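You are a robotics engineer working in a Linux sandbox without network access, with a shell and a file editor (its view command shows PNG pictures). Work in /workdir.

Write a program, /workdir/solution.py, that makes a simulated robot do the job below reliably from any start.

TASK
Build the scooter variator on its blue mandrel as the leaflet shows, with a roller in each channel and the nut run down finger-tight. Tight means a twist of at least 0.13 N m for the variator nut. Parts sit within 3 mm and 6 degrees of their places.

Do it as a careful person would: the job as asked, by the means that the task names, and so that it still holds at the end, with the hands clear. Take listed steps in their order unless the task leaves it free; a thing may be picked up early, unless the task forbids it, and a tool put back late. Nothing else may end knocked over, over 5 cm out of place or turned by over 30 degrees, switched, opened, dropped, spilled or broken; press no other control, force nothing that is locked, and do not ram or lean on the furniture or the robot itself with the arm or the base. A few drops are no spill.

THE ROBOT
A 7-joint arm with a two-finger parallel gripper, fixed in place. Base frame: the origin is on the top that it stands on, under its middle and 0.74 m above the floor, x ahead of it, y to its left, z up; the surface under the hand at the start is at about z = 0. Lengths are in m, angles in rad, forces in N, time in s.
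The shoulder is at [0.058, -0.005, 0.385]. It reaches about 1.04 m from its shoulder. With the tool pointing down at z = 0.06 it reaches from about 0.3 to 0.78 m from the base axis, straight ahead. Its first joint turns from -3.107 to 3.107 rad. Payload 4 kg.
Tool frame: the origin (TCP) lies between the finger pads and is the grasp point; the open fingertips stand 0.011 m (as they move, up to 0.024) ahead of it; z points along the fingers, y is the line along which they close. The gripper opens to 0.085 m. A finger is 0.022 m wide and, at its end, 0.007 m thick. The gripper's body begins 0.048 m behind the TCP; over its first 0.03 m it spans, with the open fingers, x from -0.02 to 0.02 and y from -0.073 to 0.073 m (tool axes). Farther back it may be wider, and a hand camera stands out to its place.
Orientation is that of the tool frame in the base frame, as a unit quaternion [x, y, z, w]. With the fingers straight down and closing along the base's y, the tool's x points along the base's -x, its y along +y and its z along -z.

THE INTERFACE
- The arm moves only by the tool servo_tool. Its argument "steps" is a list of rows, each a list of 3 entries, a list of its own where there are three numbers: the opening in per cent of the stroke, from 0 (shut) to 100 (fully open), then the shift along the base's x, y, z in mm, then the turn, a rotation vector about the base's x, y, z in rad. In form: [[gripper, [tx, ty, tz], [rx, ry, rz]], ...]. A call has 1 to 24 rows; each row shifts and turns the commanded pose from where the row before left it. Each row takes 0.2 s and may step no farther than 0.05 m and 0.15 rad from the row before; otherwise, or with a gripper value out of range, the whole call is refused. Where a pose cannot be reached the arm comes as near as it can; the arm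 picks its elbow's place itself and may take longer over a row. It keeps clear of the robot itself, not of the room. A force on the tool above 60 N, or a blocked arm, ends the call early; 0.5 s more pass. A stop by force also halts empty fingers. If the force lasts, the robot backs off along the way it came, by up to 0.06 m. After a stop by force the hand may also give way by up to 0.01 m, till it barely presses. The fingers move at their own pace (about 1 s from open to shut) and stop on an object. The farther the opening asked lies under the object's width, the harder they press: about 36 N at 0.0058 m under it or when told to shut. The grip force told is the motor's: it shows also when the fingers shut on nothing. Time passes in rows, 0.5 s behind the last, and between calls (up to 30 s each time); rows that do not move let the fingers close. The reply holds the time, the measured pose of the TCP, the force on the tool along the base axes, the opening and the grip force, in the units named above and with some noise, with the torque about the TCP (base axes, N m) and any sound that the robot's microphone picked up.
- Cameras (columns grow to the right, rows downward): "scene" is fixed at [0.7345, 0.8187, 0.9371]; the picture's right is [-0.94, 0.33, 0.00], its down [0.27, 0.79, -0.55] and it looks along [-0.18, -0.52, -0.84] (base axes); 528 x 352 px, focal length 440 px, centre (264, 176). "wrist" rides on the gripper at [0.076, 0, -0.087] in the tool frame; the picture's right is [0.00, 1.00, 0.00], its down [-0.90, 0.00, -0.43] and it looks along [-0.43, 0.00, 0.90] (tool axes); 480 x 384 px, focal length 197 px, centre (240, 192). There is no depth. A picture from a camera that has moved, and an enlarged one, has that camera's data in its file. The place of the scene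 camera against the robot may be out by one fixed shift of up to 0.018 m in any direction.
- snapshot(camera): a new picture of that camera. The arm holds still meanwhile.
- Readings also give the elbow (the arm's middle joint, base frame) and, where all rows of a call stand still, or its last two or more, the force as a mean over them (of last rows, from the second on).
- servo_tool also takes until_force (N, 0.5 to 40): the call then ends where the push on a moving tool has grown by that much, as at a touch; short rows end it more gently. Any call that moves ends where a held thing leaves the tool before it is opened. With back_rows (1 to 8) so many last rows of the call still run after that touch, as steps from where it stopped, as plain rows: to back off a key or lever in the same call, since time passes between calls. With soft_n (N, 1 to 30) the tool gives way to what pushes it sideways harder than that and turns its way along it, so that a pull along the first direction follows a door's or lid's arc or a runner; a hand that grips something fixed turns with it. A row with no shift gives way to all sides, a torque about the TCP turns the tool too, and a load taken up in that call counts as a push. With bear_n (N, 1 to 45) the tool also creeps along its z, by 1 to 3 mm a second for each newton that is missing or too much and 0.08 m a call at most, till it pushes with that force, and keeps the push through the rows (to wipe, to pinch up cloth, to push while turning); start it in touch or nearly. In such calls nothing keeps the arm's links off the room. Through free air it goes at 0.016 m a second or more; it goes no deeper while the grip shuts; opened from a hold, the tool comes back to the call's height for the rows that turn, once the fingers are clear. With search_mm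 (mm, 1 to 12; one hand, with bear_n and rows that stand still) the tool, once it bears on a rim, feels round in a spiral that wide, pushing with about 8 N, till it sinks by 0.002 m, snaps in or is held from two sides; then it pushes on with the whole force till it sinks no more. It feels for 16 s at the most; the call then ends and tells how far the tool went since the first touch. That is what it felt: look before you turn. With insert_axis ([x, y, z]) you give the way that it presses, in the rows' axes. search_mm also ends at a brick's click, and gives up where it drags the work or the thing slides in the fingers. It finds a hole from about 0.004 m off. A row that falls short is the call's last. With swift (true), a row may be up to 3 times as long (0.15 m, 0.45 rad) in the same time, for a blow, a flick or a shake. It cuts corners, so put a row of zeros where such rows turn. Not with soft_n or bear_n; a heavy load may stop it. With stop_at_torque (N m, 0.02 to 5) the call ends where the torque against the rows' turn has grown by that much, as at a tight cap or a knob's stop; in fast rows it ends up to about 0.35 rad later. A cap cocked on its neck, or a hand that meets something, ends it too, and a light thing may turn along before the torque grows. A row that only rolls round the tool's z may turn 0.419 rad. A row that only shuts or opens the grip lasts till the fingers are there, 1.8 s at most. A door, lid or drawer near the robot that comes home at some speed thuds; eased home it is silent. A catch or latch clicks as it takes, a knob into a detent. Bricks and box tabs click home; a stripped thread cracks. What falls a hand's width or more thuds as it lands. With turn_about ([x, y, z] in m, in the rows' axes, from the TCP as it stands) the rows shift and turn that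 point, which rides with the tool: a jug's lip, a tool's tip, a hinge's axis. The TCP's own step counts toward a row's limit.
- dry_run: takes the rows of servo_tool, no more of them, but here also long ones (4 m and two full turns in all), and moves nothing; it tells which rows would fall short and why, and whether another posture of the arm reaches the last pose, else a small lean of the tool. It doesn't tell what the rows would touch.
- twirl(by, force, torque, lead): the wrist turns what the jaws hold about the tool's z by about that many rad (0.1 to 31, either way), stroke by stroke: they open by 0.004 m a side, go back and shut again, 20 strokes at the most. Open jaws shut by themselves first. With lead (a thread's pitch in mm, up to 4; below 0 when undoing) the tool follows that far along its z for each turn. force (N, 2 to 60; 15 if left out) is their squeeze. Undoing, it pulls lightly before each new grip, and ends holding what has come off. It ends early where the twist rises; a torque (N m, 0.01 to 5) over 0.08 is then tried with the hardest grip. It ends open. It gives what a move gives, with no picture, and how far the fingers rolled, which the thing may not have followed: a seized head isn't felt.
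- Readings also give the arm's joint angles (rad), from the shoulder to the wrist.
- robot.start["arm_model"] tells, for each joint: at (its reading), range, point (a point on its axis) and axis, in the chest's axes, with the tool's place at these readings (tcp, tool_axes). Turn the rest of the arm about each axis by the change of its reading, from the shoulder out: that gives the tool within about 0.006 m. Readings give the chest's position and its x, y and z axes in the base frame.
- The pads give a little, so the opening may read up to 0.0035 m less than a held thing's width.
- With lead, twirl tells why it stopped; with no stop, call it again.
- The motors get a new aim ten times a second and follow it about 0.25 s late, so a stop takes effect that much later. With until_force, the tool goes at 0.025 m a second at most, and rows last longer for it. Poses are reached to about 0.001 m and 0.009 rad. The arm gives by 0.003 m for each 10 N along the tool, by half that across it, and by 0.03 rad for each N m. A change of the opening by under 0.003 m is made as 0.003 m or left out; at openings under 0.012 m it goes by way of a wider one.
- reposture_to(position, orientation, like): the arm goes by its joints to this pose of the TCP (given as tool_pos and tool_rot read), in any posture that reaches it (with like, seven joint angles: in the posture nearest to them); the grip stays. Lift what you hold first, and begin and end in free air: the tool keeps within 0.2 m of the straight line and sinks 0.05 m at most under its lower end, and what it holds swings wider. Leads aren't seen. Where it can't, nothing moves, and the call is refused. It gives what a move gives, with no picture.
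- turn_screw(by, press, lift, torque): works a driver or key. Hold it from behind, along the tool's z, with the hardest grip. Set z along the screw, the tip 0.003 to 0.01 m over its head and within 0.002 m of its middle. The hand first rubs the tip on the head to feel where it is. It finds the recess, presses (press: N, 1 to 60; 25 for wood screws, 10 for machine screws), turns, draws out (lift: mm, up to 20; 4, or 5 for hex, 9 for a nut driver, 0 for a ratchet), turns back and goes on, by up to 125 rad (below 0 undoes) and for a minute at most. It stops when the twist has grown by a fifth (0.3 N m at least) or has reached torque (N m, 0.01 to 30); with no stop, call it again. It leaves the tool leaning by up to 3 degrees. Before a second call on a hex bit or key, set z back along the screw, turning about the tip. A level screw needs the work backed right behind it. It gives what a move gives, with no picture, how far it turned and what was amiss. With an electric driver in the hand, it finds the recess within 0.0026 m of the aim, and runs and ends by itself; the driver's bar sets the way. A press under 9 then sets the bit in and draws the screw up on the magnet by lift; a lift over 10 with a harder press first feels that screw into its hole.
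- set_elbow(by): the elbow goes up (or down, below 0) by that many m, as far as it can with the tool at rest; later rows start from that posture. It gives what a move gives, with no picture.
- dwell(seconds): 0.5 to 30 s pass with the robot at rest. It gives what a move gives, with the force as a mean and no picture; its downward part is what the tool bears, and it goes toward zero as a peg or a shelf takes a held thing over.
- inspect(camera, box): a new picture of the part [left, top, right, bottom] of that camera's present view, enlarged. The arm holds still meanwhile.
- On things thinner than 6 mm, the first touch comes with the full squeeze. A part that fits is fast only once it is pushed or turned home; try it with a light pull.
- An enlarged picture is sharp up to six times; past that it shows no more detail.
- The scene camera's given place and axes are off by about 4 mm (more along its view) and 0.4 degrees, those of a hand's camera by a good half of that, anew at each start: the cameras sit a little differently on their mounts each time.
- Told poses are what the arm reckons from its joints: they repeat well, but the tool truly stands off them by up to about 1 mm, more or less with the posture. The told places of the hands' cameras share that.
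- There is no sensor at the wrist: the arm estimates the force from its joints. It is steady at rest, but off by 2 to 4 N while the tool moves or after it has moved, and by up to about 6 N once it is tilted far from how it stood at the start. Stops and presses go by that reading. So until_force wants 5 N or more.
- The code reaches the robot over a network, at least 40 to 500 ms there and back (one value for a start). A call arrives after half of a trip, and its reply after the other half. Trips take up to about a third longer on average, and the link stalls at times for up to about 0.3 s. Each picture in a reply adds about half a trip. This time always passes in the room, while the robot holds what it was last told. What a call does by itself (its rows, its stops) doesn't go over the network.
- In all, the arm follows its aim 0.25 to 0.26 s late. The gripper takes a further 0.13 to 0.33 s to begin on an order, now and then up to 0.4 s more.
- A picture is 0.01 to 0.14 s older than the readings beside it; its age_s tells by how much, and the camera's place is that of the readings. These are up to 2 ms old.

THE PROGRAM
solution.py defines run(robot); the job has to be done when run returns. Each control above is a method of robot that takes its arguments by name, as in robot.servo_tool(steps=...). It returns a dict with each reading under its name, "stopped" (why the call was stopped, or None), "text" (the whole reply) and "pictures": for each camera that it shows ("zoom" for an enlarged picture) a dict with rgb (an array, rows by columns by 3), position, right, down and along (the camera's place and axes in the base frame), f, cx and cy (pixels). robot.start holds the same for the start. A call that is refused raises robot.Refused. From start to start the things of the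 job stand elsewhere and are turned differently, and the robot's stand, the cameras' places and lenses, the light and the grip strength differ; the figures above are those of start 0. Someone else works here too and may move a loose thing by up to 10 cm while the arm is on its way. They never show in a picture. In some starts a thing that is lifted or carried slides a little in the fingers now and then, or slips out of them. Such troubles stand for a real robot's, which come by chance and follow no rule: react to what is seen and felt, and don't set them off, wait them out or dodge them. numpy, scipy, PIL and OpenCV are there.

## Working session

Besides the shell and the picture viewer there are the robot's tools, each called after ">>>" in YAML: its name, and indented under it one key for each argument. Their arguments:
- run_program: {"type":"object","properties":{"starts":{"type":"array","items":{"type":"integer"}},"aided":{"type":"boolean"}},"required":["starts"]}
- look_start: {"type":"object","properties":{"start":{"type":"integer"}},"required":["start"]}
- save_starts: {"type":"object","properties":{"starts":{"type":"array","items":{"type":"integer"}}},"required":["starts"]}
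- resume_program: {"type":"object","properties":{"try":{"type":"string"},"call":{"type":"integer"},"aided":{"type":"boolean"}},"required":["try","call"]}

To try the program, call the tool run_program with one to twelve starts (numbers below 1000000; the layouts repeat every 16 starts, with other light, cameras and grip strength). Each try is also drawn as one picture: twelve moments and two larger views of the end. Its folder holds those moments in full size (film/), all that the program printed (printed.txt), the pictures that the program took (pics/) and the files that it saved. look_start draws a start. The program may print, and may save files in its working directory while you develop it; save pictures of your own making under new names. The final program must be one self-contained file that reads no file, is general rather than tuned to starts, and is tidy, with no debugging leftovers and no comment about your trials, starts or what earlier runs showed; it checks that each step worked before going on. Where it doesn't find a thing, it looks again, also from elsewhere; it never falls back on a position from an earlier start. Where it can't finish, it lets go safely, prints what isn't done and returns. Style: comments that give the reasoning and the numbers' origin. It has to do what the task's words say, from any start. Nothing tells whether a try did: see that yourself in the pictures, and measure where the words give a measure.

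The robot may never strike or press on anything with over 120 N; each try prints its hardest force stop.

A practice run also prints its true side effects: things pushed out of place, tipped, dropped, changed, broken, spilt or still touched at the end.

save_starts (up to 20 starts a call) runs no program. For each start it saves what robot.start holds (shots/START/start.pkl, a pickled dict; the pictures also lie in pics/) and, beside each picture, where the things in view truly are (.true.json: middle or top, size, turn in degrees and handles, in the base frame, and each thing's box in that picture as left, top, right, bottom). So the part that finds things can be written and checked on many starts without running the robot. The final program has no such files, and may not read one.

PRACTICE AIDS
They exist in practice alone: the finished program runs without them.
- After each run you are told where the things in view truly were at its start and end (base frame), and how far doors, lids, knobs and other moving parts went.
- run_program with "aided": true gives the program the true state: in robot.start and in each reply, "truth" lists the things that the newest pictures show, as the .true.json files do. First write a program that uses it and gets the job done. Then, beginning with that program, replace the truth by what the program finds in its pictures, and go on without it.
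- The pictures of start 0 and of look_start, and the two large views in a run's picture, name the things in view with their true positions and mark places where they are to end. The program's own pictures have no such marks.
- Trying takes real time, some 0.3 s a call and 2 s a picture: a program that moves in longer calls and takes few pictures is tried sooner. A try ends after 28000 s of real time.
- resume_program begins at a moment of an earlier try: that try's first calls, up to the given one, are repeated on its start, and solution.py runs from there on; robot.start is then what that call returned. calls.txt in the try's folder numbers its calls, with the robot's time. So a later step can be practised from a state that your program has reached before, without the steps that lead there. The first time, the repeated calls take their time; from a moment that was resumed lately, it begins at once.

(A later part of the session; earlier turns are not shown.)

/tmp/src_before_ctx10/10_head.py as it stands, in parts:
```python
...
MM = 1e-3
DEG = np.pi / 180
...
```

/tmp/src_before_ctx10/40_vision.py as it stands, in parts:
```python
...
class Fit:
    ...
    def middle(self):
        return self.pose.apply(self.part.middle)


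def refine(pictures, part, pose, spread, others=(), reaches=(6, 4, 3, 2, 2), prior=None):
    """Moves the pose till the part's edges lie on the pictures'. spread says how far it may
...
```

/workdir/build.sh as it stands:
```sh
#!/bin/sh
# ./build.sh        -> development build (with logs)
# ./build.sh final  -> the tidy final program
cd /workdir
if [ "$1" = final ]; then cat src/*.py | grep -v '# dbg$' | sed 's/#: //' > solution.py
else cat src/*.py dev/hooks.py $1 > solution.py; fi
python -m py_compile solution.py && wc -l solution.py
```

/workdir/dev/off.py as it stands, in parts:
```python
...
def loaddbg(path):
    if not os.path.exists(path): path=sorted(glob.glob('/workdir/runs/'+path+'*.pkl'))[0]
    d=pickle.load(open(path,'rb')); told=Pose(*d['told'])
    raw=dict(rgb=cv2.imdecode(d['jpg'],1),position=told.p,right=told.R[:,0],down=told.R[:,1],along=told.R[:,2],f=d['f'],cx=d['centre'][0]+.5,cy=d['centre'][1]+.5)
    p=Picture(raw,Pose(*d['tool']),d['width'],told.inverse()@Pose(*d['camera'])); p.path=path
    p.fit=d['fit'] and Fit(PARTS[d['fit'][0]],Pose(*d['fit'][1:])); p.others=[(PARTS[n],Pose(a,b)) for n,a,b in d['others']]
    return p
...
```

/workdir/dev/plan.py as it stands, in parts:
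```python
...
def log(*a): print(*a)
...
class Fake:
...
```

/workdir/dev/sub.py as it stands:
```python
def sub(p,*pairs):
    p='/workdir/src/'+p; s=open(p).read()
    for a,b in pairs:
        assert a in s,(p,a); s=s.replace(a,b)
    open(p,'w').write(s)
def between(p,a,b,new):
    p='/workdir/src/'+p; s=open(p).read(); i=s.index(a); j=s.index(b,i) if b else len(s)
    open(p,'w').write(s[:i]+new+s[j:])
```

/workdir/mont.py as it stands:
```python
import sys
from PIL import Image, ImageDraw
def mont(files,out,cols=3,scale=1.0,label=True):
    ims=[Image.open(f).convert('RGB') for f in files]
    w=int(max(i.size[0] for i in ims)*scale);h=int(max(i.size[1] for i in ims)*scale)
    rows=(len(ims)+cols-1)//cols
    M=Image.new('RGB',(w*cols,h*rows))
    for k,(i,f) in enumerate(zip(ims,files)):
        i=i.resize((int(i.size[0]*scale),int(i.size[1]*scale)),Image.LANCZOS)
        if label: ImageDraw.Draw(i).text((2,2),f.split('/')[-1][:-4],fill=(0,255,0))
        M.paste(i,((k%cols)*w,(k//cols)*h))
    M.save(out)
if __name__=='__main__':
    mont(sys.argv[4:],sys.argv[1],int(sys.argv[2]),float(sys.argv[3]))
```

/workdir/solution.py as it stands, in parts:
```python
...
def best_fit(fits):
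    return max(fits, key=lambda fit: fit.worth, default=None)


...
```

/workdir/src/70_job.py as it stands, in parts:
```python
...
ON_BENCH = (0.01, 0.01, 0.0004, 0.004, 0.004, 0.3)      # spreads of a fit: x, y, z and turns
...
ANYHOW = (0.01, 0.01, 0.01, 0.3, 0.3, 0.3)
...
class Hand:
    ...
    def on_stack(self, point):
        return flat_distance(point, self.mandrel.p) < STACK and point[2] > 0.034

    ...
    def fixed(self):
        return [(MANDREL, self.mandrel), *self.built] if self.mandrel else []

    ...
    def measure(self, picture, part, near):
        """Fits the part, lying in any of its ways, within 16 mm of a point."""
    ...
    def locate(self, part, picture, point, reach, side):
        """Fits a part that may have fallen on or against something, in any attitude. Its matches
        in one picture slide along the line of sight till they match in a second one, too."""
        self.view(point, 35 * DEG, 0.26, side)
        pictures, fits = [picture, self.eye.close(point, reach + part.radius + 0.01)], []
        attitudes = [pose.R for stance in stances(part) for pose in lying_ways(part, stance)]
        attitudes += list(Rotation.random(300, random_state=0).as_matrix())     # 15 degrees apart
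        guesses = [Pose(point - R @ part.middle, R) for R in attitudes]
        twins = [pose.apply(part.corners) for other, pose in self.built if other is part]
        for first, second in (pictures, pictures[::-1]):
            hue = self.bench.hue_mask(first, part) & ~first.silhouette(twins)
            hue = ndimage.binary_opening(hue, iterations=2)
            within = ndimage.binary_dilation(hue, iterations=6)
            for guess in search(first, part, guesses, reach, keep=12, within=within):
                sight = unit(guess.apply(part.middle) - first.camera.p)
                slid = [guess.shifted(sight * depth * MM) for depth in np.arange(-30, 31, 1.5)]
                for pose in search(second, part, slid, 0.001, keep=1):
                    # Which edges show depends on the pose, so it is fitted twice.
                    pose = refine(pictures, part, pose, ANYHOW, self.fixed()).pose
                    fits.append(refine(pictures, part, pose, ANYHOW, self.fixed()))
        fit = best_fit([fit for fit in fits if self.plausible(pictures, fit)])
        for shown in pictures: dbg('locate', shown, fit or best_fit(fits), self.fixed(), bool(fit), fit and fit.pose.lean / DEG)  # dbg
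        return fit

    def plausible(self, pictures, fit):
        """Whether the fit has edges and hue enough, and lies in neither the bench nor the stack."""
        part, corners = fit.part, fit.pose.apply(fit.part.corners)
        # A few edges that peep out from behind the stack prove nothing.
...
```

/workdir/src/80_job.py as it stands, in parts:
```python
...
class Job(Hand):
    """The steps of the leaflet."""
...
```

```bash
cd /workdir/dev && sed -n '/^def loaddbg/,/^def /p' off.py | head -14; cat > t_level.py <<'EOF'
from plan import *
import re
for f in sorted(glob.glob('/workdir/runs/04[1458]_start*/log.txt')):
    run=f.split('/')[-2]; L=[l for l in open(f) if not l.startswith('  go t')]
    k=0
    while k<len(L)-1:
        if '_locate_' in L[k] and ' True ' in L[k]:
            ps=[loaddbg(run+'/'+L[k+i].split()[0]) for i in (0,1)]; fit=ps[0].fit; others=ps[0].others
            if fit.middle[2]<0.034:
                J=Job(Fake(0)); J.mandrel=others[0][1]; J.built=others[1:]
                fit=refine(ps,fit.part,fit.pose,ANYHOW,others)
                lv=refine(ps,fit.part,J.measure(ps[0],fit.part,fit.middle).pose,ON_BENCH,others)
                hov=next((x for x in L[k+2:k+5] if '_hover_' in x),'')
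                print(run[:3],run[9:],L[k].split()[0][:4],fit.part.name[:7],'z %.0f lean %.0f sh %.2f'%(fit.middle[2]/MM,fit.pose.lean/DEG,fit.share),'| z %.0f lean %.0f sh %.2f'%(lv.middle[2]/MM,lv.pose.lean/DEG,lv.share),'ratio %.2f'%(lv.worth/fit.worth),'| hover',' '.join(hov.split()[1:2]+hov.split()[5:6]))
            k+=1
        k+=1
EOF
python t_level.py 2>&1 | head -70
```

```text
def loaddbg(path):
    if not os.path.exists(path): path=sorted(glob.glob('/workdir/runs/'+path+'*.pkl'))[0]
    d=pickle.load(open(path,'rb')); told=Pose(*d['told'])
    raw=dict(rgb=cv2.imdecode(d['jpg'],1),position=told.p,right=told.R[:,0],down=told.R[:,1],along=told.R[:,2],f=d['f'],cx=d['centre'][0]+.5,cy=d['centre'][1]+.5)
    p=Picture(raw,Pose(*d['tool']),d['width'],told.inverse()@Pose(*d['camera'])); p.path=path
    p.fit=d['fit'] and Fit(PARTS[d['fit'][0]],Pose(*d['fit'][1:])); p.others=[(PARTS[n],Pose(a,b)) for n,a,b in d['others']]
    return p
def crop(pic,point,half,s,items=(),text=''):
041 152 d018 starter z 4 lean 1 sh 0.89 | z 5 lean 0 sh 0.89 ratio 1.01 | hover 0.837 5.5]
041 155 d014 roller z 9 lean 90 sh 0.80 | z 9 lean 90 sh 0.80 ratio 0.98 | hover 
041 157 d014 roller z 11 lean 89 sh 0.81 | z 10 lean 89 sh 0.82 ratio 1.01 | hover 
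041 157 d065 roller z 24 lean 91 sh 0.82 | z 10 lean 90 sh 0.39 ratio 0.03 | hover 0.9 25.7]
041 158 d016 roller z 11 lean 93 sh 0.76 | z 11 lean 90 sh 0.79 ratio 1.12 | hover 
041 158 d079 roller z 10 lean 90 sh 0.81 | z 10 lean 90 sh 0.81 ratio 1.01 | hover 0.897 11.0]
041 159 d060 roller z 10 lean 90 sh 0.83 | z 10 lean 90 sh 0.83 ratio 1.00 | hover 0.907 11.4]
041 160 d044 roller z 9 lean 90 sh 0.79 | z 9 lean 90 sh 0.78 ratio 0.99 | hover 0.873 10.7]
041 162 d071 roller z 6 lean 8 sh 0.69 | z 6 lean 0 sh 0.52 ratio 0.46 | hover 0.744 10.4]
041 163 d016 roller z 10 lean 89 sh 0.74 | z 10 lean 90 sh 0.74 ratio 1.02 | hover 
044 164 d073 roller z 9 lean 91 sh 0.77 | z 9 lean 91 sh 0.77 ratio 0.95 | hover 0.94 11.5]
044 166 d068 roller z 7 lean 180 sh 0.73 | z 7 lean 0 sh 0.74 ratio 1.01 | hover 0.775 8.4]
044 166 d072 roller z 11 lean 91 sh 0.83 | z 11 lean 91 sh 0.81 ratio 0.90 | hover 0.882 11.8]
044 167 d015 roller z 10 lean 90 sh 0.80 | z 10 lean 90 sh 0.80 ratio 0.99 | hover 
044 171 d014 roller z 10 lean 90 sh 0.83 | z 10 lean 90 sh 0.85 ratio 1.02 | hover 
044 173 d014 roller z 10 lean 91 sh 0.79 | z 10 lean 90 sh 0.78 ratio 0.99 | hover 
044 173 d073 roller z 21 lean 27 sh 0.79 | z 11 lean 90 sh 0.28 ratio -0.20 | hover 0.755 21.7]
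044 173 d077 roller z 21 lean 43 sh 0.88 | z 10 lean 90 sh 0.53 ratio 0.25 | hover 0.831 22.2]
044 173 d083 roller z 11 lean 160 sh 0.87 | z 7 lean 0 sh 0.44 ratio 0.13 | hover 0.752 11.9]
044 174 d017 roller z 13 lean 87 sh 0.69 | z 9 lean 90 sh 0.62 ratio 0.79 | hover 
044 175 d043 roller z 11 lean 91 sh 0.83 | z 11 lean 90 sh 0.82 ratio 0.99 | hover 0.914 11.3]
044 175 d047 roller z 11 lean 91 sh 0.84 | z 10 lean 90 sh 0.82 ratio 0.90 | hover 0.906 11.4]
044 175 d075 roller z 10 lean 90 sh 0.83 | z 10 lean 90 sh 0.83 ratio 0.99 | hover 0.89 11.2]
044 175 d085 roller z 11 lean 89 sh 0.82 | z 10 lean 90 sh 0.80 ratio 0.92 | hover 0.869 11.5]
045 176 d044 roller z 10 lean 90 sh 0.71 | z 10 lean 90 sh 0.71 ratio 0.98 | hover 0.923 11.4]
045 176 d130 spacer  z 6 lean 0 sh 0.85 | z 6 lean 0 sh 0.85 ratio 1.00 | hover 0.932 6.5]
045 177 d081 roller z 10 lean 90 sh 0.73 | z 10 lean 90 sh 0.73 ratio 0.99 | hover 0.879 11.6]
045 177 d093 roller z 10 lean 90 sh 0.59 | z 10 lean 90 sh 0.66 ratio 1.30 | hover 0.897 11.6]
045 178 d035 roller z 8 lean 85 sh 0.64 | z 10 lean 90 sh 0.58 ratio 0.81 | hover 0.908 11.4]
045 178 d081 roller z 9 lean 6 sh 0.62 | z 8 lean 0 sh 0.56 ratio 0.73 | hover 0.793 8.8]
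045 178 d085 roller z 8 lean 89 sh 0.72 | z 9 lean 91 sh 0.55 ratio 0.49 | hover 0.846 11.6]
045 178 d095 roller z 6 lean 179 sh 0.72 | z 6 lean 0 sh 0.71 ratio 0.99 | hover 0.773 7.9]
045 178 d099 roller z 8 lean 8 sh 0.59 | z 7 lean 0 sh 0.48 ratio 0.47 | hover 0.825 8.8]
045 178 d103 roller z 10 lean 91 sh 0.75 | z 9 lean 90 sh 0.74 ratio 0.93 | hover 0.876 11.2]
045 178 d138 slide g z 6 lean 0 sh 0.68 | z 8 lean 60 sh 0.53 ratio 0.64 | hover 0.56 14.6]
045 179 d014 roller z 10 lean 90 sh 0.84 | z 10 lean 90 sh 0.83 ratio 0.98 | hover 
045 182 d057 roller z 8 lean 179 sh 0.79 | z 8 lean 0 sh 0.79 ratio 1.00 | hover 0.81 8.2]
045 182 d081 roller z 7 lean 1 sh 0.78 | z 7 lean 0 sh 0.77 ratio 0.98 | hover 0.816 8.5]
045 183 d015 roller z 11 lean 90 sh 0.84 | z 11 lean 90 sh 0.84 ratio 1.00 | hover 
045 183 d081 roller z 9 lean 90 sh 0.78 | z 9 lean 90 sh 0.78 ratio 0.99 | hover 0.902 11.5]
045 183 d101 roller z 8 lean 179 sh 0.75 | z 8 lean 0 sh 0.75 ratio 0.99 | hover 0.765 8.5]
045 183 d105 roller z 8 lean 1 sh 0.78 | z 8 lean 0 sh 0.78 ratio 1.00 | hover 0.786 8.3]
045 183 d109 roller z 10 lean 89 sh 0.82 | z 10 lean 90 sh 0.82 ratio 1.00 | hover 0.866 11.5]
045 184 d018 starter z 11 lean 13 sh 0.86 | z 11 lean 13 sh 0.86 ratio 1.00 | hover 0.823 11.8]
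045 184 d079 roller z 18 lean 4 sh 0.78 | z 25 lean 0 sh 0.44 ratio 0.15 | hover 0.42 10.8]
045 184 d088 roller z 9 lean 9 sh 0.85 | z 9 lean 0 sh 0.57 ratio 0.38 | hover 
045 184 d096 roller z 18 lean 176 sh 0.78 | z 25 lean 0 sh 0.44 ratio 0.16 | hover 0.369 19.1]
045 184 d114 roller z 9 lean 9 sh 0.78 | z 8 lean 0 sh 0.63 ratio 0.62 | hover 0.806 10.2]
045 184 d121 roller z 9 lean 9 sh 0.85 | z 8 lean 0 sh 0.57 ratio 0.38 | hover 0.873 10.0]
045 184 d128 roller z 8 lean 9 sh 0.76 | z 11 lean 90 sh 0.35 ratio -0.06 | hover 
045 184 d140 roller z 11 lean 171 sh 0.84 | z 9 lean 0 sh 0.60 ratio 0.47 | hover 
045 184 d152 roller z 9 lean 9 sh 0.77 | z 9 lean 0 sh 0.57 ratio 0.49 | hover 
045 184 d165 roller z 9 lean 9 sh 0.82 | z 9 lean 0 sh 0.63 ratio 0.57 | hover 
045 184 d174 roller z 22 lean 100 sh 0.61 | z 10 lean 90 sh 0.45 ratio 0.23 | hover 
045 184 d178 roller z 9 lean 171 sh 0.83 | z 7 lean 0 sh 0.60 ratio 0.48 | hover 
045 184 d191 roller z 9 lean 9 sh 0.78 | z 9 lean 0 sh 0.58 ratio 0.50 | hover 
045 184 d204 roller z 10 lean 171 sh 0.81 | z 9 lean 0 sh 0.63 ratio 0.56 | hover 
045 184 d213 roller z 17 lean 106 sh 0.65 | z 10 lean 90 sh 0.35 ratio -0.09 | hover 
045 184 d217 roller z 9 lean 9 sh 0.83 | z 8 lean 0 sh 0.61 ratio 0.47 | hover 
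045 185 d078 roller z 12 lean 90 sh 0.80 | z 11 lean 90 sh 0.79 ratio 0.98 | hover 0.0136 17.7]
045 185 d095 roller z 10 lean 178 sh 0.94 | z 18 lean 0 sh 0.51 ratio 0.24 | hover 0.583 20.8]
045 185 d098 roller z 10 lean 178 sh 0.94 | z 18 lean 0 sh 0.50 ratio 0.22 | hover 0.208 21.5]
045 185 d104 roller z 8 lean 0 sh 0.75 | z 8 lean 0 sh 0.75 ratio 1.00 | hover 0.851 7.7]
045 185 d114 roller z 11 lean 90 sh 0.81 | z 11 lean 90 sh 0.80 ratio 0.99 | hover 0.924 11.5]
045 186 d080 roller z 7 lean 180 sh 0.80 | z 7 lean 0 sh 0.79 ratio 1.00 | hover 0.884 7.8]
045 187 d056 roller z 10 lean 89 sh 0.81 | z 10 lean 90 sh 0.81 ratio 1.00 | hover 0.877 11.2]
045 187 d060 roller z 10 lean 90 sh 0.84 | z 10 lean 90 sh 0.83 ratio 1.00 | hover 0.954 11.5]
045 187 d119 slide g z 8 lean 89 sh 0.81 | z 8 lean 90 sh 0.79 ratio 0.97 | hover 0.921 8.6]
048 1 d022 roller z 9 lean 97 sh 0.78 | z 10 lean 90 sh 0.77 ratio 1.00 | hover 0.489 9.8]
048 1 d033 roller z 10 lean 97 sh 0.80 | z 10 lean 90 sh 0.79 ratio 1.00 | hover 0.562 9.8]
```

```bash
cd /workdir/dev && cat > ed.py <<'EOF'
from sub import *
sub('70_job.py',('''        fit = best_fit([fit for fit in fits if self.plausible(pictures, fit)])
''','''        fit = best_fit([fit for fit in fits if self.plausible(pictures, fit)])
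        if fit and not self.on_stack(fit.middle):
            # A slight lean hardly shows from afar, and lying level is the likelier.
            level = self.measure(picture, part, fit.middle).pose
            level = refine(pictures, part, level, ON_BENCH, self.fixed())
            fit = level if level.worth > 0.85 * fit.worth else fit
'''))
EOF
python ed.py; cd ..; ./build.sh dev/drop.py; cat src/*.py | grep -v '# dbg$' | sed 's/#: //' | awk 'length>100'
```

```text
2444 solution.py
```

>>> run_program:
  starts: [188,189,190,191,192,193,194,195,196,197,198,199]

```text
start 188: the program ran to its end; ended at 1508 s after 1098 calls; force stops 0; side effects: vr roller1 on the floor; picture: runs/049_start188/film.png
truly, at the start (base frame, m): starter dog middle [0.095, 0.624, 0.005], turned 75.0 degrees; finned drive face middle [0.233, 0.798, 0.016], turned -92.0 degrees; copper shim middle [0.198, 0.409, 0.015], turned -84.0 degrees; long drive boss middle [0.116, 0.707, 0.018], turned 158.0 degrees; sliding face middle [0.409, 0.774, 0.021], turned -112.0 degrees; roller weight middle [0.457, 0.402, 0.01], turned 52.0 degrees; roller weight middle [0.177, 0.601, 0.01], turned -18.0 degrees; roller weight middle [0.445, 0.479, 0.015], turned -2.0 degrees; roller weight middle [0.359, 0.599, 0.01], turned -142.0 degrees; roller weight middle [0.247, 0.222, 0.01], turned -138.0 degrees; roller weight middle [0.199, 0.558, 0.01], turned 24.0 degrees; ramp plate middle [0.325, 0.395, 0.009], turned -125.0 degrees; slide guide middle [0.117, 0.346, 0.008], turned 144.0 degrees; slide guide middle [0.107, 0.409, 0.008], turned -146.0 degrees; slide guide middle [0.378, 0.247, 0.008], turned -54.0 degrees; spacer collar middle [0.309, 0.277, 0.006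], turned -163.0 degrees
truly, at the end (base frame, m): finned drive face middle [0.295, 0.55, 0.05], turned -110.0 degrees; long drive boss middle [0.295, 0.55, 0.085], turned 128.0 degrees; sliding face middle [0.296, 0.55, 0.088], turned -90.0 degrees; roller weight middle [0.295, 0.523, 0.088], turned -90.0 degrees; roller weight middle [0.319, 0.564, 0.088], turned -150.0 degrees; roller weight middle [0.272, 0.564, 0.088], turned -30.0 degrees; roller weight middle [0.272, 0.537, 0.088], turned 30.0 degrees; ramp plate middle [0.325, 0.395, 0.009], turned -125.0 degrees; slide guide middle [0.117, 0.346, 0.008], turned 144.0 degrees; slide guide middle [0.107, 0.409, 0.008], turned -146.0 degrees; slide guide middle [0.378, 0.247, 0.008], turned -54.0 degrees; spacer collar middle [0.309, 0.277, 0.006], turned -163.0 degrees; steel washer middle [0.204, 0.35, 0.015], turned -84.0 degrees; variator nut middle [0.476, 0.214, 0.007], turned -57.0 degrees
starter dog: it slipped out
copper shim: it slipped out
sliding face: it slipped out
sliding face: it isn't where it was
roller: it slipped out
Not finished: no roller was found. Still to do: fit the roller, fit the ramp plate, fit the slide guide, fit the slide guide, fit the slide guide, fit the spacer collar, fit the washer, fit the nut, run the nut down.

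start 189: the program ran to its end; ended at 1476 s after 876 calls; force stops 0; side effects: none; picture: runs/049_start189/film.png
truly, at the start (base frame, m): starter dog middle [0.114, 0.582, 0.005], turned -98.0 degrees; finned drive face middle [0.155, 0.821, 0.016], turned -65.0 degrees; copper shim middle [0.16, 0.474, 0.015], turned -98.0 degrees; long drive boss middle [0.272, 0.699, 0.018], turned 33.0 degrees; sliding face middle [0.366, 0.817, 0.021], turned -78.0 degrees; roller weight middle [0.381, 0.716, 0.01], turned 112.0 degrees; roller weight middle [0.468, 0.632, 0.01], turned 143.0 degrees; roller weight middle [0.355, 0.61, 0.01], turned -36.0 degrees; roller weight middle [0.373, 0.258, 0.01], turned -154.0 degrees; roller weight middle [0.454, 0.338, 0.01], turned -27.0 degrees; roller weight middle [0.399, 0.607, 0.01], turned -38.0 degrees; ramp plate middle [0.315, 0.446, 0.009], turned -156.0 degrees; slide guide middle [0.478, 0.281, 0.008], turned 139.0 degrees; slide guide middle [0.273, 0.295, 0.008], turned 74.0 degrees; slide guide middle [0.314, 0.333, 0.008], turned 160.0 degrees; spacer collar middle [0.396, 0.318, 0.006], turned -56.0 degrees
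truly, at the end (base frame, m): 
sliding face: it slipped out
Not finished: no sliding face was found. Still to do: fit the sliding face, fit the roller, fit the roller, fit the roller, fit the roller, fit the roller, fit the roller, fit the ramp plate, fit the slide guide, fit the slide guide, fit the slide guide, fit the spacer collar, fit the washer, fit the nut, run the nut down.

start 190: the program ran to its end; ended at 1986 s after 1050 calls; force stops 0; side effects: none; picture: runs/049_start190/film.png
truly, at the start (base frame, m): starter dog middle [0.169, 0.609, 0.005], turned -100.0 degrees; finned drive face middle [0.111, 0.795, 0.016], turned 137.0 degrees; copper shim middle [0.136, 0.51, 0.015], turned -85.0 degrees; long drive boss middle [0.38, 0.598, 0.018], turned 5.0 degrees; sliding face middle [0.387, 0.75, 0.021], turned -92.0 degrees; roller weight middle [0.271, 0.625, 0.01], turned 75.0 degrees; roller weight middle [0.232, 0.577, 0.01], turned 125.0 degrees; roller weight middle [0.38, 0.247, 0.01], turned -30.0 degrees; roller weight middle [0.052, 0.531, 0.01], turned -16.0 degrees; roller weight middle [0.333, 0.262, 0.01], turned -7.0 degrees; roller weight middle [0.212, 0.495, 0.01], turned 129.0 degrees; ramp plate middle [0.325, 0.395, 0.009], turned -125.0 degrees; slide guide middle [0.48, 0.428, 0.008], turned -146.0 degrees; slide guide middle [0.21, 0.311, 0.008], turned -179.0 degrees; slide guide middle [0.458, 0.354, 0.008], turned 79.0 degrees; spacer collar middle [0.491, 0.642, 0.006], turned 172.0 degrees
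truly, at the end (base frame, m): finned drive face middle [0.295, 0.55, 0.05], turned 114.0 degrees; sliding face middle [0.296, 0.55, 0.088], turned -90.0 degrees; ramp plate middle [0.295, 0.55, 0.106], turned -90.0 degrees; slide guide middle [0.272, 0.591, 0.102], turned 120.0 degrees; slide guide middle [0.343, 0.55, 0.102], turned -1.0 degrees; slide guide middle [0.272, 0.51, 0.102], turned -119.0 degrees; spacer collar middle [0.295, 0.55, 0.121], turned 65.0 degrees; steel washer middle [0.295, 0.551, 0.128], turned -101.0 degrees; variator nut middle [0.295, 0.55, 0.136], turned -117.0 degrees; shim rest middle [0.139, 0.48, 0.007], turned -85.0 degrees; roller holder middle [0.438, 0.554, 0.004], turned -90.0 degrees
starter dog: it isn't where it was
roller: it slipped out
ramp plate: it slipped out
slide guide: it slipped out
The variator is built and its nut is tight.

start 191: the program ran to its end; ended at 2277 s after 986 calls; force stops 0; side effects: none; picture: runs/049_start191/film.png
truly, at the start (base frame, m): starter dog middle [0.554, 0.242, 0.005], turned -36.0 degrees; finned drive face middle [0.548, 0.404, 0.016], turned 152.0 degrees; copper shim middle [0.336, 0.225, 0.015], turned -120.0 degrees; long drive boss middle [0.455, -0.025, 0.018], turned 134.0 degrees; sliding face middle [0.729, 0.269, 0.021], turned -128.0 degrees; roller weight middle [0.393, 0.106, 0.01], turned -49.0 degrees; roller weight middle [0.403, 0.04, 0.01], turned -6.0 degrees; roller weight middle [0.622, 0.0, 0.01], turned -142.0 degrees; roller weight middle [0.522, -0.025, 0.008], turned -20.0 degrees; roller weight middle [0.302, 0.05, 0.01], turned 130.0 degrees; roller weight middle [0.403, 0.187, 0.01], turned 36.0 degrees; ramp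 plate middle [0.428, 0.284, 0.009], turned 47.0 degrees; slide guide middle [0.285, 0.098, 0.008], turned -37.0 degrees; slide guide middle [0.282, -0.015, 0.008], turned 18.0 degrees; slide guide middle [0.406, -0.045, 0.008], turned -37.0 degrees; spacer collar middle [0.246, -0.075, 0.006], turned -20.0 degrees
truly, at the end (base frame, m): finned drive face middle [0.492, 0.145, 0.05], turned 174.0 degrees; sliding face middle [0.492, 0.145, 0.088], turned -15.0 degrees; ramp plate middle [0.492, 0.145, 0.106], turned -15.0 degrees; slide guide middle [0.504, 0.191, 0.102], turned 75.0 degrees; slide guide middle [0.447, 0.133, 0.102], turned -165.0 degrees; slide guide middle [0.525, 0.112, 0.102], turned -45.0 degrees; spacer collar middle [0.491, 0.145, 0.121], turned -54.0 degrees; steel washer middle [0.491, 0.145, 0.128], turned -153.0 degrees; variator nut middle [0.491, 0.145, 0.136], turned 15.0 degrees; shim rest middle [0.321, 0.199, 0.007], turned -120.0 degrees; roller holder middle [0.603, 0.079, 0.004], turned -138.0 degrees; variator leaflet middle [0.708, -0.1, 0.133], turned -134.0 degrees
drive boss: it slipped out
sliding face: it slipped out
roller: it slipped out
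The variator is built and its nut is tight.

start 192: the program ran to its end; ended at 1620 s after 917 calls; force stops 0; side effects: none; picture: runs/049_start192/film.png
truly, at the start (base frame, m): starter dog middle [0.549, 0.43, 0.005], turned 6.0 degrees; finned drive face middle [0.691, 0.47, 0.016], turned -67.0 degrees; copper shim middle [0.485, 0.352, 0.015], turned -113.0 degrees; long drive boss middle [0.618, 0.337, 0.018], turned -94.0 degrees; sliding face middle [0.899, 0.315, 0.021], turned 23.0 degrees; roller weight middle [0.617, 0.098, 0.01], turned -27.0 degrees; roller weight middle [0.72, 0.305, 0.01], turned 83.0 degrees; roller weight middle [0.764, 0.339, 0.01], turned 96.0 degrees; roller weight middle [0.624, 0.019, 0.01], turned -147.0 degrees; roller weight middle [0.745, 0.23, 0.01], turned -134.0 degrees; roller weight middle [0.513, -0.123, 0.01], turned 90.0 degrees; ramp plate middle [0.511, 0.063, 0.009], turned 105.0 degrees; slide guide middle [0.382, 0.269, 0.008], turned 77.0 degrees; slide guide middle [0.682, 0.138, 0.008], turned -115.0 degrees; slide guide middle [0.421, 0.365, 0.008], turned -161.0 degrees; spacer collar middle [0.482, -0.086, 0.006], turned -89.0 degrees
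truly, at the end (base frame, m): finned drive face middle [0.633, 0.216, 0.05], turned -92.0 degrees; sliding face middle [0.634, 0.216, 0.088], turned -15.0 degrees; ramp plate middle [0.633, 0.216, 0.106], turned 105.0 degrees; slide guide middle [0.646, 0.261, 0.102], turned 75.0 degrees; slide guide middle [0.588, 0.204, 0.102], turned -165.0 degrees; slide guide middle [0.667, 0.182, 0.102], turned -46.0 degrees; spacer collar middle [0.633, 0.216, 0.121], turned -51.0 degrees; steel washer middle [0.633, 0.216, 0.128], turned 173.0 degrees; variator nut middle [0.633, 0.216, 0.136], turned 17.0 degrees; shim rest middle [0.474, 0.324, 0.007], turned -113.0 degrees; roller holder middle [0.735, 0.12, 0.004], turned -135.0 degrees
finned drive face: it slipped out
finned drive face: it slipped out
roller: it isn't where it was
ramp plate: it slipped out
The variator is built and its nut is tight.

start 193: the program ran to its end; ended at 2374 s after 1095 calls; force stops 0; side effects: none; picture: runs/049_start193/film.png
truly, at the start (base frame, m): starter dog middle [0.52, 0.28, 0.005], turned -23.0 degrees; finned drive face middle [0.619, 0.505, 0.016], turned -105.0 degrees; copper shim middle [0.456, 0.199, 0.015], turned -154.0 degrees; long drive boss middle [0.689, 0.303, 0.018], turned 172.0 degrees; sliding face middle [0.808, 0.336, 0.021], turned -133.0 degrees; roller weight middle [0.635, -0.004, 0.01], turned 52.0 degrees; roller weight middle [0.553, -0.144, 0.01], turned -134.0 degrees; roller weight middle [0.607, 0.328, 0.01], turned -145.0 degrees; roller weight middle [0.446, 0.061, 0.01], turned -168.0 degrees; roller weight middle [0.686, 0.155, 0.01], turned 18.0 degrees; roller weight middle [0.72, 0.027, 0.01], turned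 61.0 degrees; ramp plate middle [0.554, 0.08, 0.009], turned 142.0 degrees; slide guide middle [0.458, 0.319, 0.008], turned -92.0 degrees; slide guide middle [0.349, 0.133, 0.008], turned -169.0 degrees; slide guide middle [0.544, -0.052, 0.008], turned -152.0 degrees; spacer collar middle [0.333, 0.069, 0.006], turned 176.0 degrees
truly, at the end (base frame, m): finned drive face middle [0.633, 0.215, 0.05], turned -141.0 degrees; long drive boss middle [0.633, 0.216, 0.085], turned 131.0 degrees; sliding face middle [0.634, 0.215, 0.088], turned -135.0 degrees; roller weight middle [0.614, 0.196, 0.088], turned 45.0 degrees; roller weight middle [0.66, 0.209, 0.088], turned 165.0 degrees; roller weight middle [0.652, 0.235, 0.088], turned -135.0 degrees; roller weight middle [0.641, 0.189, 0.088], turned -75.0 degrees; roller weight middle [0.626, 0.242, 0.088], turned 105.0 degrees; roller weight middle [0.607, 0.223, 0.088], turned -15.0 degrees; ramp plate middle [0.589, 0.157, 0.055], turned 142.0 degrees; slide guide middle [0.616, 0.358, 0.008], turned -63.0 degrees; slide guide middle [0.645, 0.258, 0.09], turned 73.0 degrees; slide guide middle [0.665, 0.184, 0.089], turned -43.0 degrees; spacer collar middle [0.333, 0.069, 0.006], turned 176.0 degrees; steel washer middle [0.402, 0.173, 0.015], turned -154.0 degrees; variator nut middle [0.675, 0.362, 0.007], turned -178.0 degrees
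drive boss: it slipped out
sliding face: it slipped out
roller: it slipped out
ramp plate: it slipped out
slide guide: it slipped out
slide guide: there is no room for the fingers
slide guide: there is no room for the fingers
slide guide: there is no room for the fingers
slide guide: there is no room for the fingers
slide guide: there is no room for the fingers
slide guide: there is no room for the fingers
slide guide: there is no room for the fingers
slide guide: there is no room for the fingers
slide guide: there is no room for the fingers
slide guide: there is no room for the fingers
Not finished: the slide guide couldn't be built in. Still to do: fit the slide guide, fit the slide guide, fit the spacer collar, fit the washer, fit the nut, run the nut down.

start 194: the program ran to its end; ended at 2146 s after 1023 calls; force stops 0; side effects: none; picture: runs/049_start194/film.png
truly, at the start (base frame, m): starter dog middle [0.115, 0.531, 0.005], turned -157.0 degrees; finned drive face middle [0.089, 0.732, 0.016], turned -105.0 degrees; copper shim middle [0.205, 0.445, 0.015], turned -90.0 degrees; long drive boss middle [0.28, 0.66, 0.018], turned -4.0 degrees; sliding face middle [0.425, 0.771, 0.021], turned 13.0 degrees; roller weight middle [0.314, 0.276, 0.01], turned 126.0 degrees; roller weight middle [0.203, 0.624, 0.01], turned -10.0 degrees; roller weight middle [0.211, 0.72, 0.01], turned 56.0 degrees; roller weight middle [0.37, 0.623, 0.01], turned -128.0 degrees; roller weight middle [0.169, 0.255, 0.01], turned -112.0 degrees; roller weight middle [0.374, 0.494, 0.01], turned 117.0 degrees; ramp plate middle [0.299, 0.411, 0.009], turned 90.0 degrees; slide guide middle [0.216, 0.499, 0.008], turned -179.0 degrees; slide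 guide middle [0.417, 0.283, 0.008], turned 103.0 degrees; slide guide middle [0.376, 0.297, 0.008], turned 153.0 degrees; spacer collar middle [0.091, 0.426, 0.006], turned -58.0 degrees
truly, at the end (base frame, m): finned drive face middle [0.295, 0.55, 0.05], turned -122.0 degrees; sliding face middle [0.295, 0.551, 0.088], turned 31.0 degrees; ramp plate middle [0.295, 0.55, 0.107], turned 151.0 degrees; slide guide middle [0.271, 0.591, 0.102], turned 121.0 degrees; slide guide middle [0.272, 0.51, 0.102], turned -119.0 degrees; slide guide middle [0.342, 0.551, 0.102], turned -1.0 degrees; spacer collar middle [0.295, 0.55, 0.121], turned -43.0 degrees; steel washer middle [0.254, 0.457, 0.001], turned -116.0 degrees; variator nut middle [0.48, 0.265, 0.007], turned 25.0 degrees; shim rest middle [0.205, 0.415, 0.007], turned -90.0 degrees; roller holder middle [0.435, 0.555, 0.004], turned -90.0 degrees; variator leaflet middle [0.616, 0.574, 0.133], turned -88.0 degrees
roller: it slipped out
spacer collar: it slipped out
spacer collar: there is no room for the fingers
spacer collar: there is no room for the fingers
washer: it slipped out
washer: there is no room for the fingers
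washer: there is no room for the fingers
washer: there is no room for the fingers
washer: there is no room for the fingers
washer: there is no room for the fingers
washer: there is no room for the fingers
washer: there is no room for the fingers
washer: there is no room for the fingers
washer: there is no room for the fingers
Not finished: the washer couldn't be built in. Still to do: fit the washer, fit the nut, run the nut down.

start 195: the program ran to its end; ended at 1842 s after 958 calls; force stops 0; side effects: none; picture: runs/049_start195/film.png
truly, at the start (base frame, m): starter dog middle [0.382, 0.25, 0.005], turned -105.0 degrees; finned drive face middle [0.655, 0.483, 0.016], turned -158.0 degrees; copper shim middle [0.499, 0.18, 0.015], turned -133.0 degrees; long drive boss middle [0.69, 0.314, 0.018], turned 119.0 degrees; sliding face middle [0.862, 0.308, 0.021], turned -124.0 degrees; roller weight middle [0.55, 0.246, 0.01], turned -59.0 degrees; roller weight middle [0.619, 0.363, 0.01], turned 110.0 degrees; roller weight middle [0.729, 0.206, 0.01], turned 56.0 degrees; roller weight middle [0.445, -0.075, 0.01], turned -4.0 degrees; roller weight middle [0.55, -0.11, 0.01], turned 43.0 degrees; roller weight middle [0.665, 0.147, 0.01], turned 140.0 degrees; ramp plate middle [0.532, 0.035, 0.009], turned -70.0 degrees; slide guide middle [0.6, 0.261, 0.008], turned -32.0 degrees; slide guide middle [0.54, -0.159, 0.008], turned 150.0 degrees; slide guide middle [0.36, 0.111, 0.008], turned -46.0 degrees; spacer collar middle [0.506, 0.398, 0.006], turned 154.0 degrees
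truly, at the end (base frame, m): finned drive face middle [0.633, 0.215, 0.05], turned 179.0 degrees; sliding face middle [0.633, 0.216, 0.088], turned -134.0 degrees; ramp plate middle [0.633, 0.216, 0.106], turned -15.0 degrees; slide guide middle [0.645, 0.262, 0.102], turned 76.0 degrees; slide guide middle [0.588, 0.203, 0.102], turned -164.0 degrees; slide guide middle [0.667, 0.183, 0.102], turned -44.0 degrees; spacer collar middle [0.633, 0.216, 0.121], turned 133.0 degrees; steel washer middle [0.633, 0.216, 0.128], turned -157.0 degrees; variator nut middle [0.633, 0.216, 0.136], turned 136.0 degrees; shim rest middle [0.479, 0.158, 0.007], turned -133.0 degrees; roller holder middle [0.735, 0.12, 0.004], turned -135.0 degrees; variator leaflet middle [0.883, 0.054, 0.133], turned -138.0 degrees
finned drive face: it slipped out
sliding face: it slipped out
ramp plate: it slipped out
slide guide: it slipped out
The variator is built and its nut is tight.

start 196: the program ran to its end; ended at 935 s after 640 calls; force stops 0; side effects: none; picture: runs/049_start196/film.png
truly, at the start (base frame, m): starter dog middle [0.195, 0.645, 0.005], turned 29.0 degrees; finned drive face middle [0.16, 0.768, 0.016], turned 5.0 degrees; copper shim middle [0.203, 0.468, 0.015], turned -103.0 degrees; long drive boss middle [0.338, 0.706, 0.018], turned 136.0 degrees; sliding face middle [0.401, 0.81, 0.021], turned -75.0 degrees; roller weight middle [0.351, 0.647, 0.01], turned -90.0 degrees; roller weight middle [0.477, 0.533, 0.01], turned -38.0 degrees; roller weight middle [0.381, 0.581, 0.01], turned 33.0 degrees; roller weight middle [0.205, 0.586, 0.01], turned -120.0 degrees; roller weight middle [0.472, 0.588, 0.008], turned -98.0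 degrees; roller weight middle [0.282, 0.288, 0.01], turned 153.0 degrees; ramp plate middle [0.325, 0.445, 0.009], turned -125.0 degrees; slide guide middle [0.427, 0.292, 0.008], turned 103.0 degrees; slide guide middle [0.364, 0.311, 0.008], turned -65.0 degrees; slide guide middle [0.233, 0.291, 0.008], turned 31.0 degrees; spacer collar middle [0.13, 0.431, 0.006], turned -179.0 degrees
truly, at the end (base frame, m): finned drive face middle [0.295, 0.6, 0.05], turned 0.0 degrees; copper shim middle [0.295, 0.6, 0.066], turned -98.0 degrees; long drive boss middle [0.295, 0.6, 0.085], turned 133.0 degrees; sliding face middle [0.482, 0.829, 0.021], turned -74.0 degrees; roller weight middle [0.129, 0.525, 0.01], turned -97.0 degrees; roller weight middle [0.477, 0.533, 0.01], turned -38.0 degrees; roller weight middle [0.105, 0.614, 0.01], turned 86.0 degrees; roller weight middle [0.205, 0.586, 0.01], turned -120.0 degrees; roller weight middle [0.472, 0.588, 0.008], turned -98.0 degrees; roller weight middle [0.282, 0.288, 0.01], turned 153.0 degrees; ramp plate middle [0.325, 0.445, 0.009], turned -125.0 degrees; slide guide middle [0.364, 0.311, 0.008], turned -65.0 degrees; slide guide middle [0.233, 0.291, 0.008], turned 31.0 degrees; spacer collar middle [0.13, 0.431, 0.006], turned -179.0 degrees; steel washer middle [0.189, 0.409, 0.015], turned -103.0 degrees; variator nut middle [0.188, 0.312, 0.007], turned 60.0 degrees
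starter dog: it slipped out
sliding face: it slipped out
sliding face: it isn't where it was
sliding face: there is no room for the fingers
sliding face: there is no room for the fingers
sliding face: there is no room for the fingers
sliding face: there is no room for the fingers
sliding face: there is no room for the fingers
sliding face: there is no room for the fingers
sliding face: there is no room for the fingers
sliding face: there is no room for the fingers
Not finished: the sliding face couldn't be built in. Still to do: fit the sliding face, fit the roller, fit the roller, fit the roller, fit the roller, fit the roller, fit the roller, fit the ramp plate, fit the slide guide, fit the slide guide, fit the slide guide, fit the spacer collar, fit the washer, fit the nut, run the nut down.

start 197: the program ran to its end; ended at 2400 s after 1153 calls; force stops 0; side effects: none; picture: runs/049_start197/film.png
truly, at the start (base frame, m): starter dog middle [0.717, 0.278, 0.005], turned 146.0 degrees; finned drive face middle [0.647, 0.521, 0.016], turned 29.0 degrees; copper shim middle [0.456, 0.205, 0.015], turned -132.0 degrees; long drive boss middle [0.53, 0.367, 0.018], turned -154.0 degrees; sliding face middle [0.878, 0.291, 0.021], turned 161.0 degrees; roller weight middle [0.67, 0.141, 0.01], turned 136.0 degrees; roller weight middle [0.852, 0.169, 0.01], turned 163.0 degrees; roller weight middle [0.716, 0.18, 0.01], turned 46.0 degrees; roller weight middle [0.738, 0.041, 0.01], turned 142.0 degrees; roller weight middle [0.528, 0.246, 0.01], turned -178.0 degrees; roller weight middle [0.665, 0.317, 0.01], turned -80.0 degrees; ramp plate middle [0.536, 0.086, 0.009], turned -162.0 degrees; slide guide middle [0.466, 0.284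, 0.008], turned 117.0 degrees; slide guide middle [0.349, 0.1, 0.008], turned -43.0 degrees; slide guide middle [0.486, -0.063, 0.008], turned -160.0 degrees; spacer collar middle [0.364, 0.216, 0.006], turned -16.0 degrees
truly, at the end (base frame, m): finned drive face middle [0.633, 0.216, 0.05], turned -6.0 degrees; sliding face middle [0.633, 0.216, 0.088], turned -135.0 degrees; ramp plate middle [0.633, 0.216, 0.106], turned -136.0 degrees; slide guide middle [0.646, 0.261, 0.102], turned 75.0 degrees; slide guide middle [0.666, 0.182, 0.102], turned -46.0 degrees; slide guide middle [0.588, 0.204, 0.102], turned -165.0 degrees; spacer collar middle [0.633, 0.216, 0.121], turned -25.0 degrees; steel washer middle [0.633, 0.216, 0.128], turned -164.0 degrees; variator nut middle [0.633, 0.216, 0.136], turned -100.0 degrees; shim rest middle [0.436, 0.183, 0.007], turned -132.0 degrees; roller holder middle [0.735, 0.12, 0.004], turned -135.0 degrees; variator leaflet middle [0.844, -0.035, 0.133], turned -137.0 degrees
sliding face: it slipped out
sliding face: there is no room for the fingers
sliding face: it slipped out
roller: it slipped out
roller: it isn't where it was
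roller: it slipped out
roller: it slipped out
ramp plate: it slipped out
slide guide: it slipped out
The variator is built and its nut is tight.

start 198: the program ran to its end; ended at 1179 s after 840 calls; force stops 0; side effects: vr roller5 on the floor; picture: runs/049_start198/film.png
truly, at the start (base frame, m): starter dog middle [0.44, 0.304, 0.005], turned 135.0 degrees; finned drive face middle [0.571, 0.369, 0.016], turned -43.0 degrees; copper shim middle [0.329, 0.124, 0.015], turned -139.0 degrees; long drive boss middle [0.326, 0.222, 0.018], turned 108.0 degrees; sliding face middle [0.722, 0.215, 0.021], turned 50.0 degrees; roller weight middle [0.456, -0.113, 0.01], turned 68.0 degrees; roller weight middle [0.438, 0.209, 0.01], turned -145.0 degrees; roller weight middle [0.406, 0.177, 0.01], turned -149.0 degrees; roller weight middle [0.518, 0.254, 0.01], turned 86.0 degrees; roller weight middle [0.405, 0.255, 0.01], turned -69.0 degrees; roller weight middle [0.603, 0.19, 0.01], turned 154.0 degrees; ramp plate middle [0.392, 0.013, 0.009], turned -116.0 degrees; slide guide middle [0.25, 0.272, 0.008], turned 8.0 degrees; slide guide middle [0.26, -0.018, 0.008], turned 17.0 degrees; slide guide middle [0.49, -0.076, 0.008], turned -43.0 degrees; spacer collar middle [0.176, 0.051, 0.006], turned 88.0 degrees
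truly, at the end (base frame, m): finned drive face middle [0.491, 0.145, 0.05], turned -46.0 degrees; long drive boss middle [0.492, 0.145, 0.085], turned 84.0 degrees; sliding face middle [0.492, 0.145, 0.088], turned 105.0 degrees; roller weight middle [0.472, 0.126, 0.088], turned 45.0 degrees; roller weight middle [0.518, 0.139, 0.088], turned 165.0 degrees; roller weight middle [0.465, 0.153, 0.088], turned 165.0 degrees; roller weight middle [0.511, 0.165, 0.088], turned 45.0 degrees; roller weight middle [0.485, 0.172, 0.088], turned 105.0 degrees; ramp plate middle [0.392, 0.013, 0.009], turned -116.0 degrees; slide guide middle [0.25, 0.272, 0.008], turned 8.0 degrees; slide guide middle [0.26, -0.018, 0.008], turned 17.0 degrees; slide guide middle [0.49, -0.076, 0.008], turned -43.0 degrees; spacer collar middle [0.176, 0.051, 0.006], turned 88.0 degrees; steel washer middle [0.284, 0.085, 0.015], turned -139.0 degrees; variator nut middle [0.35, -0.11, 0.007], turned -118.0 degrees
starter dog: it isn't where it was
sliding face: it slipped out
Not finished: no roller was found. Still to do: fit the roller, fit the ramp plate, fit the slide guide, fit the slide guide, fit the slide guide, fit the spacer collar, fit the washer, fit the nut, run the nut down.

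start 199: the program ran to its end; ended at 45 s after 31 calls; force stops 0; side effects: none; picture: runs/049_start199/film.png
truly, at the start (base frame, m): starter dog middle [0.323, 0.614, 0.005], turned 94.0 degrees; finned drive face middle [0.064, 0.722, 0.016], turned 31.0 degrees; copper shim middle [0.105, 0.419, 0.015], turned -67.0 degrees; long drive boss middle [0.223, 0.358, 0.018], turned 47.0 degrees; sliding face middle [0.286, 0.736, 0.021], turned 155.0 degrees; roller weight middle [0.406, 0.709, 0.01], turned -92.0 degrees; roller weight middle [0.316, 0.547, 0.01], turned 17.0 degrees; roller weight middle [0.381, 0.411, 0.017], turned 120.0 degrees; roller weight middle [0.372, 0.22, 0.01], turned 161.0 degrees; roller weight middle [0.285, 0.389, 0.01], turned 66.0 degrees; roller weight middle [0.431, 0.483, 0.01], turned 32.0 degrees; ramp plate middle [0.09, 0.541, 0.009], turned -35.0 degrees; slide guide middle [0.302, 0.473, 0.008], turned -134.0 degrees; slide guide middle [0.364, 0.329, 0.008], turned -140.0 degrees; slide guide middle [0.435, 0.443, 0.008], turned -7.0 degrees; spacer collar middle [0.289, 0.264, 0.006], turned 14.0 degrees
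truly, at the end (base frame, m): starter dog middle [0.323, 0.614, 0.005], turned 94.0 degrees; finned drive face middle [0.064, 0.722, 0.016], turned 31.0 degrees; copper shim middle [0.105, 0.419, 0.015], turned -67.0 degrees; long drive boss middle [0.223, 0.358, 0.018], turned 47.0 degrees; sliding face middle [0.286, 0.736, 0.021], turned 155.0 degrees; roller weight middle [0.406, 0.709, 0.01], turned -92.0 degrees; roller weight middle [0.316, 0.547, 0.01], turned 17.0 degrees; roller weight middle [0.381, 0.411, 0.017], turned 120.0 degrees; roller weight middle [0.372, 0.22, 0.01], turned 161.0 degrees; roller weight middle [0.285, 0.389, 0.01], turned 66.0 degrees; roller weight middle [0.431, 0.483, 0.01], turned 32.0 degrees; ramp plate middle [0.09, 0.541, 0.009], turned -35.0 degrees; slide guide middle [0.302, 0.473, 0.008], turned -134.0 degrees; slide guide middle [0.364, 0.329, 0.008], turned -140.0 degrees; slide guide middle [0.435, 0.443, 0.008], turned -7.0 degrees; spacer collar middle [0.289, 0.264, 0.006], turned 14.0 degrees
Not finished: the mandrel wasn't found. Still to do: fit the starter dog, fit the finned drive face, fit the copper shim, fit the drive boss, fit the sliding face, fit the roller, fit the roller, fit the roller, fit the roller, fit the roller, fit the roller, fit the ramp plate, fit the slide guide, fit the slide guide, fit the slide guide, fit the spacer collar, fit the washer, fit the nut, run the nut down.
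```

```bash
cd /workdir; grep -v '  go t' runs/049_start199/log.txt | cut -c1-120; python mont.py pics/a.png 4 0.8 runs/049_start199/d00[1-8]*.jpg
```

```text
  d001_mandrel_none 0
  d002_mandrel_none 0
  d003_mandrel_none 0
  d004_mandrel_none 0
  REFUSED [0.32 0.09 0.03 1.8 -0.01 1.1 0.01] [1.9 0.09 0.0 1.8 -0.0 1.1 0.0]
  d005_mandrel_none 0
  d006_mandrel_none 0
  d007_mandrel_none 0
  d008_mandrel_none 0
  REFUSED [-0.04 0.08 0.07 1.8 -0.01 1.1 0.02] [2.3 0.09 0.0 1.8 -0.0 1.1 0.0]
  d009_mandrel_none 0
```

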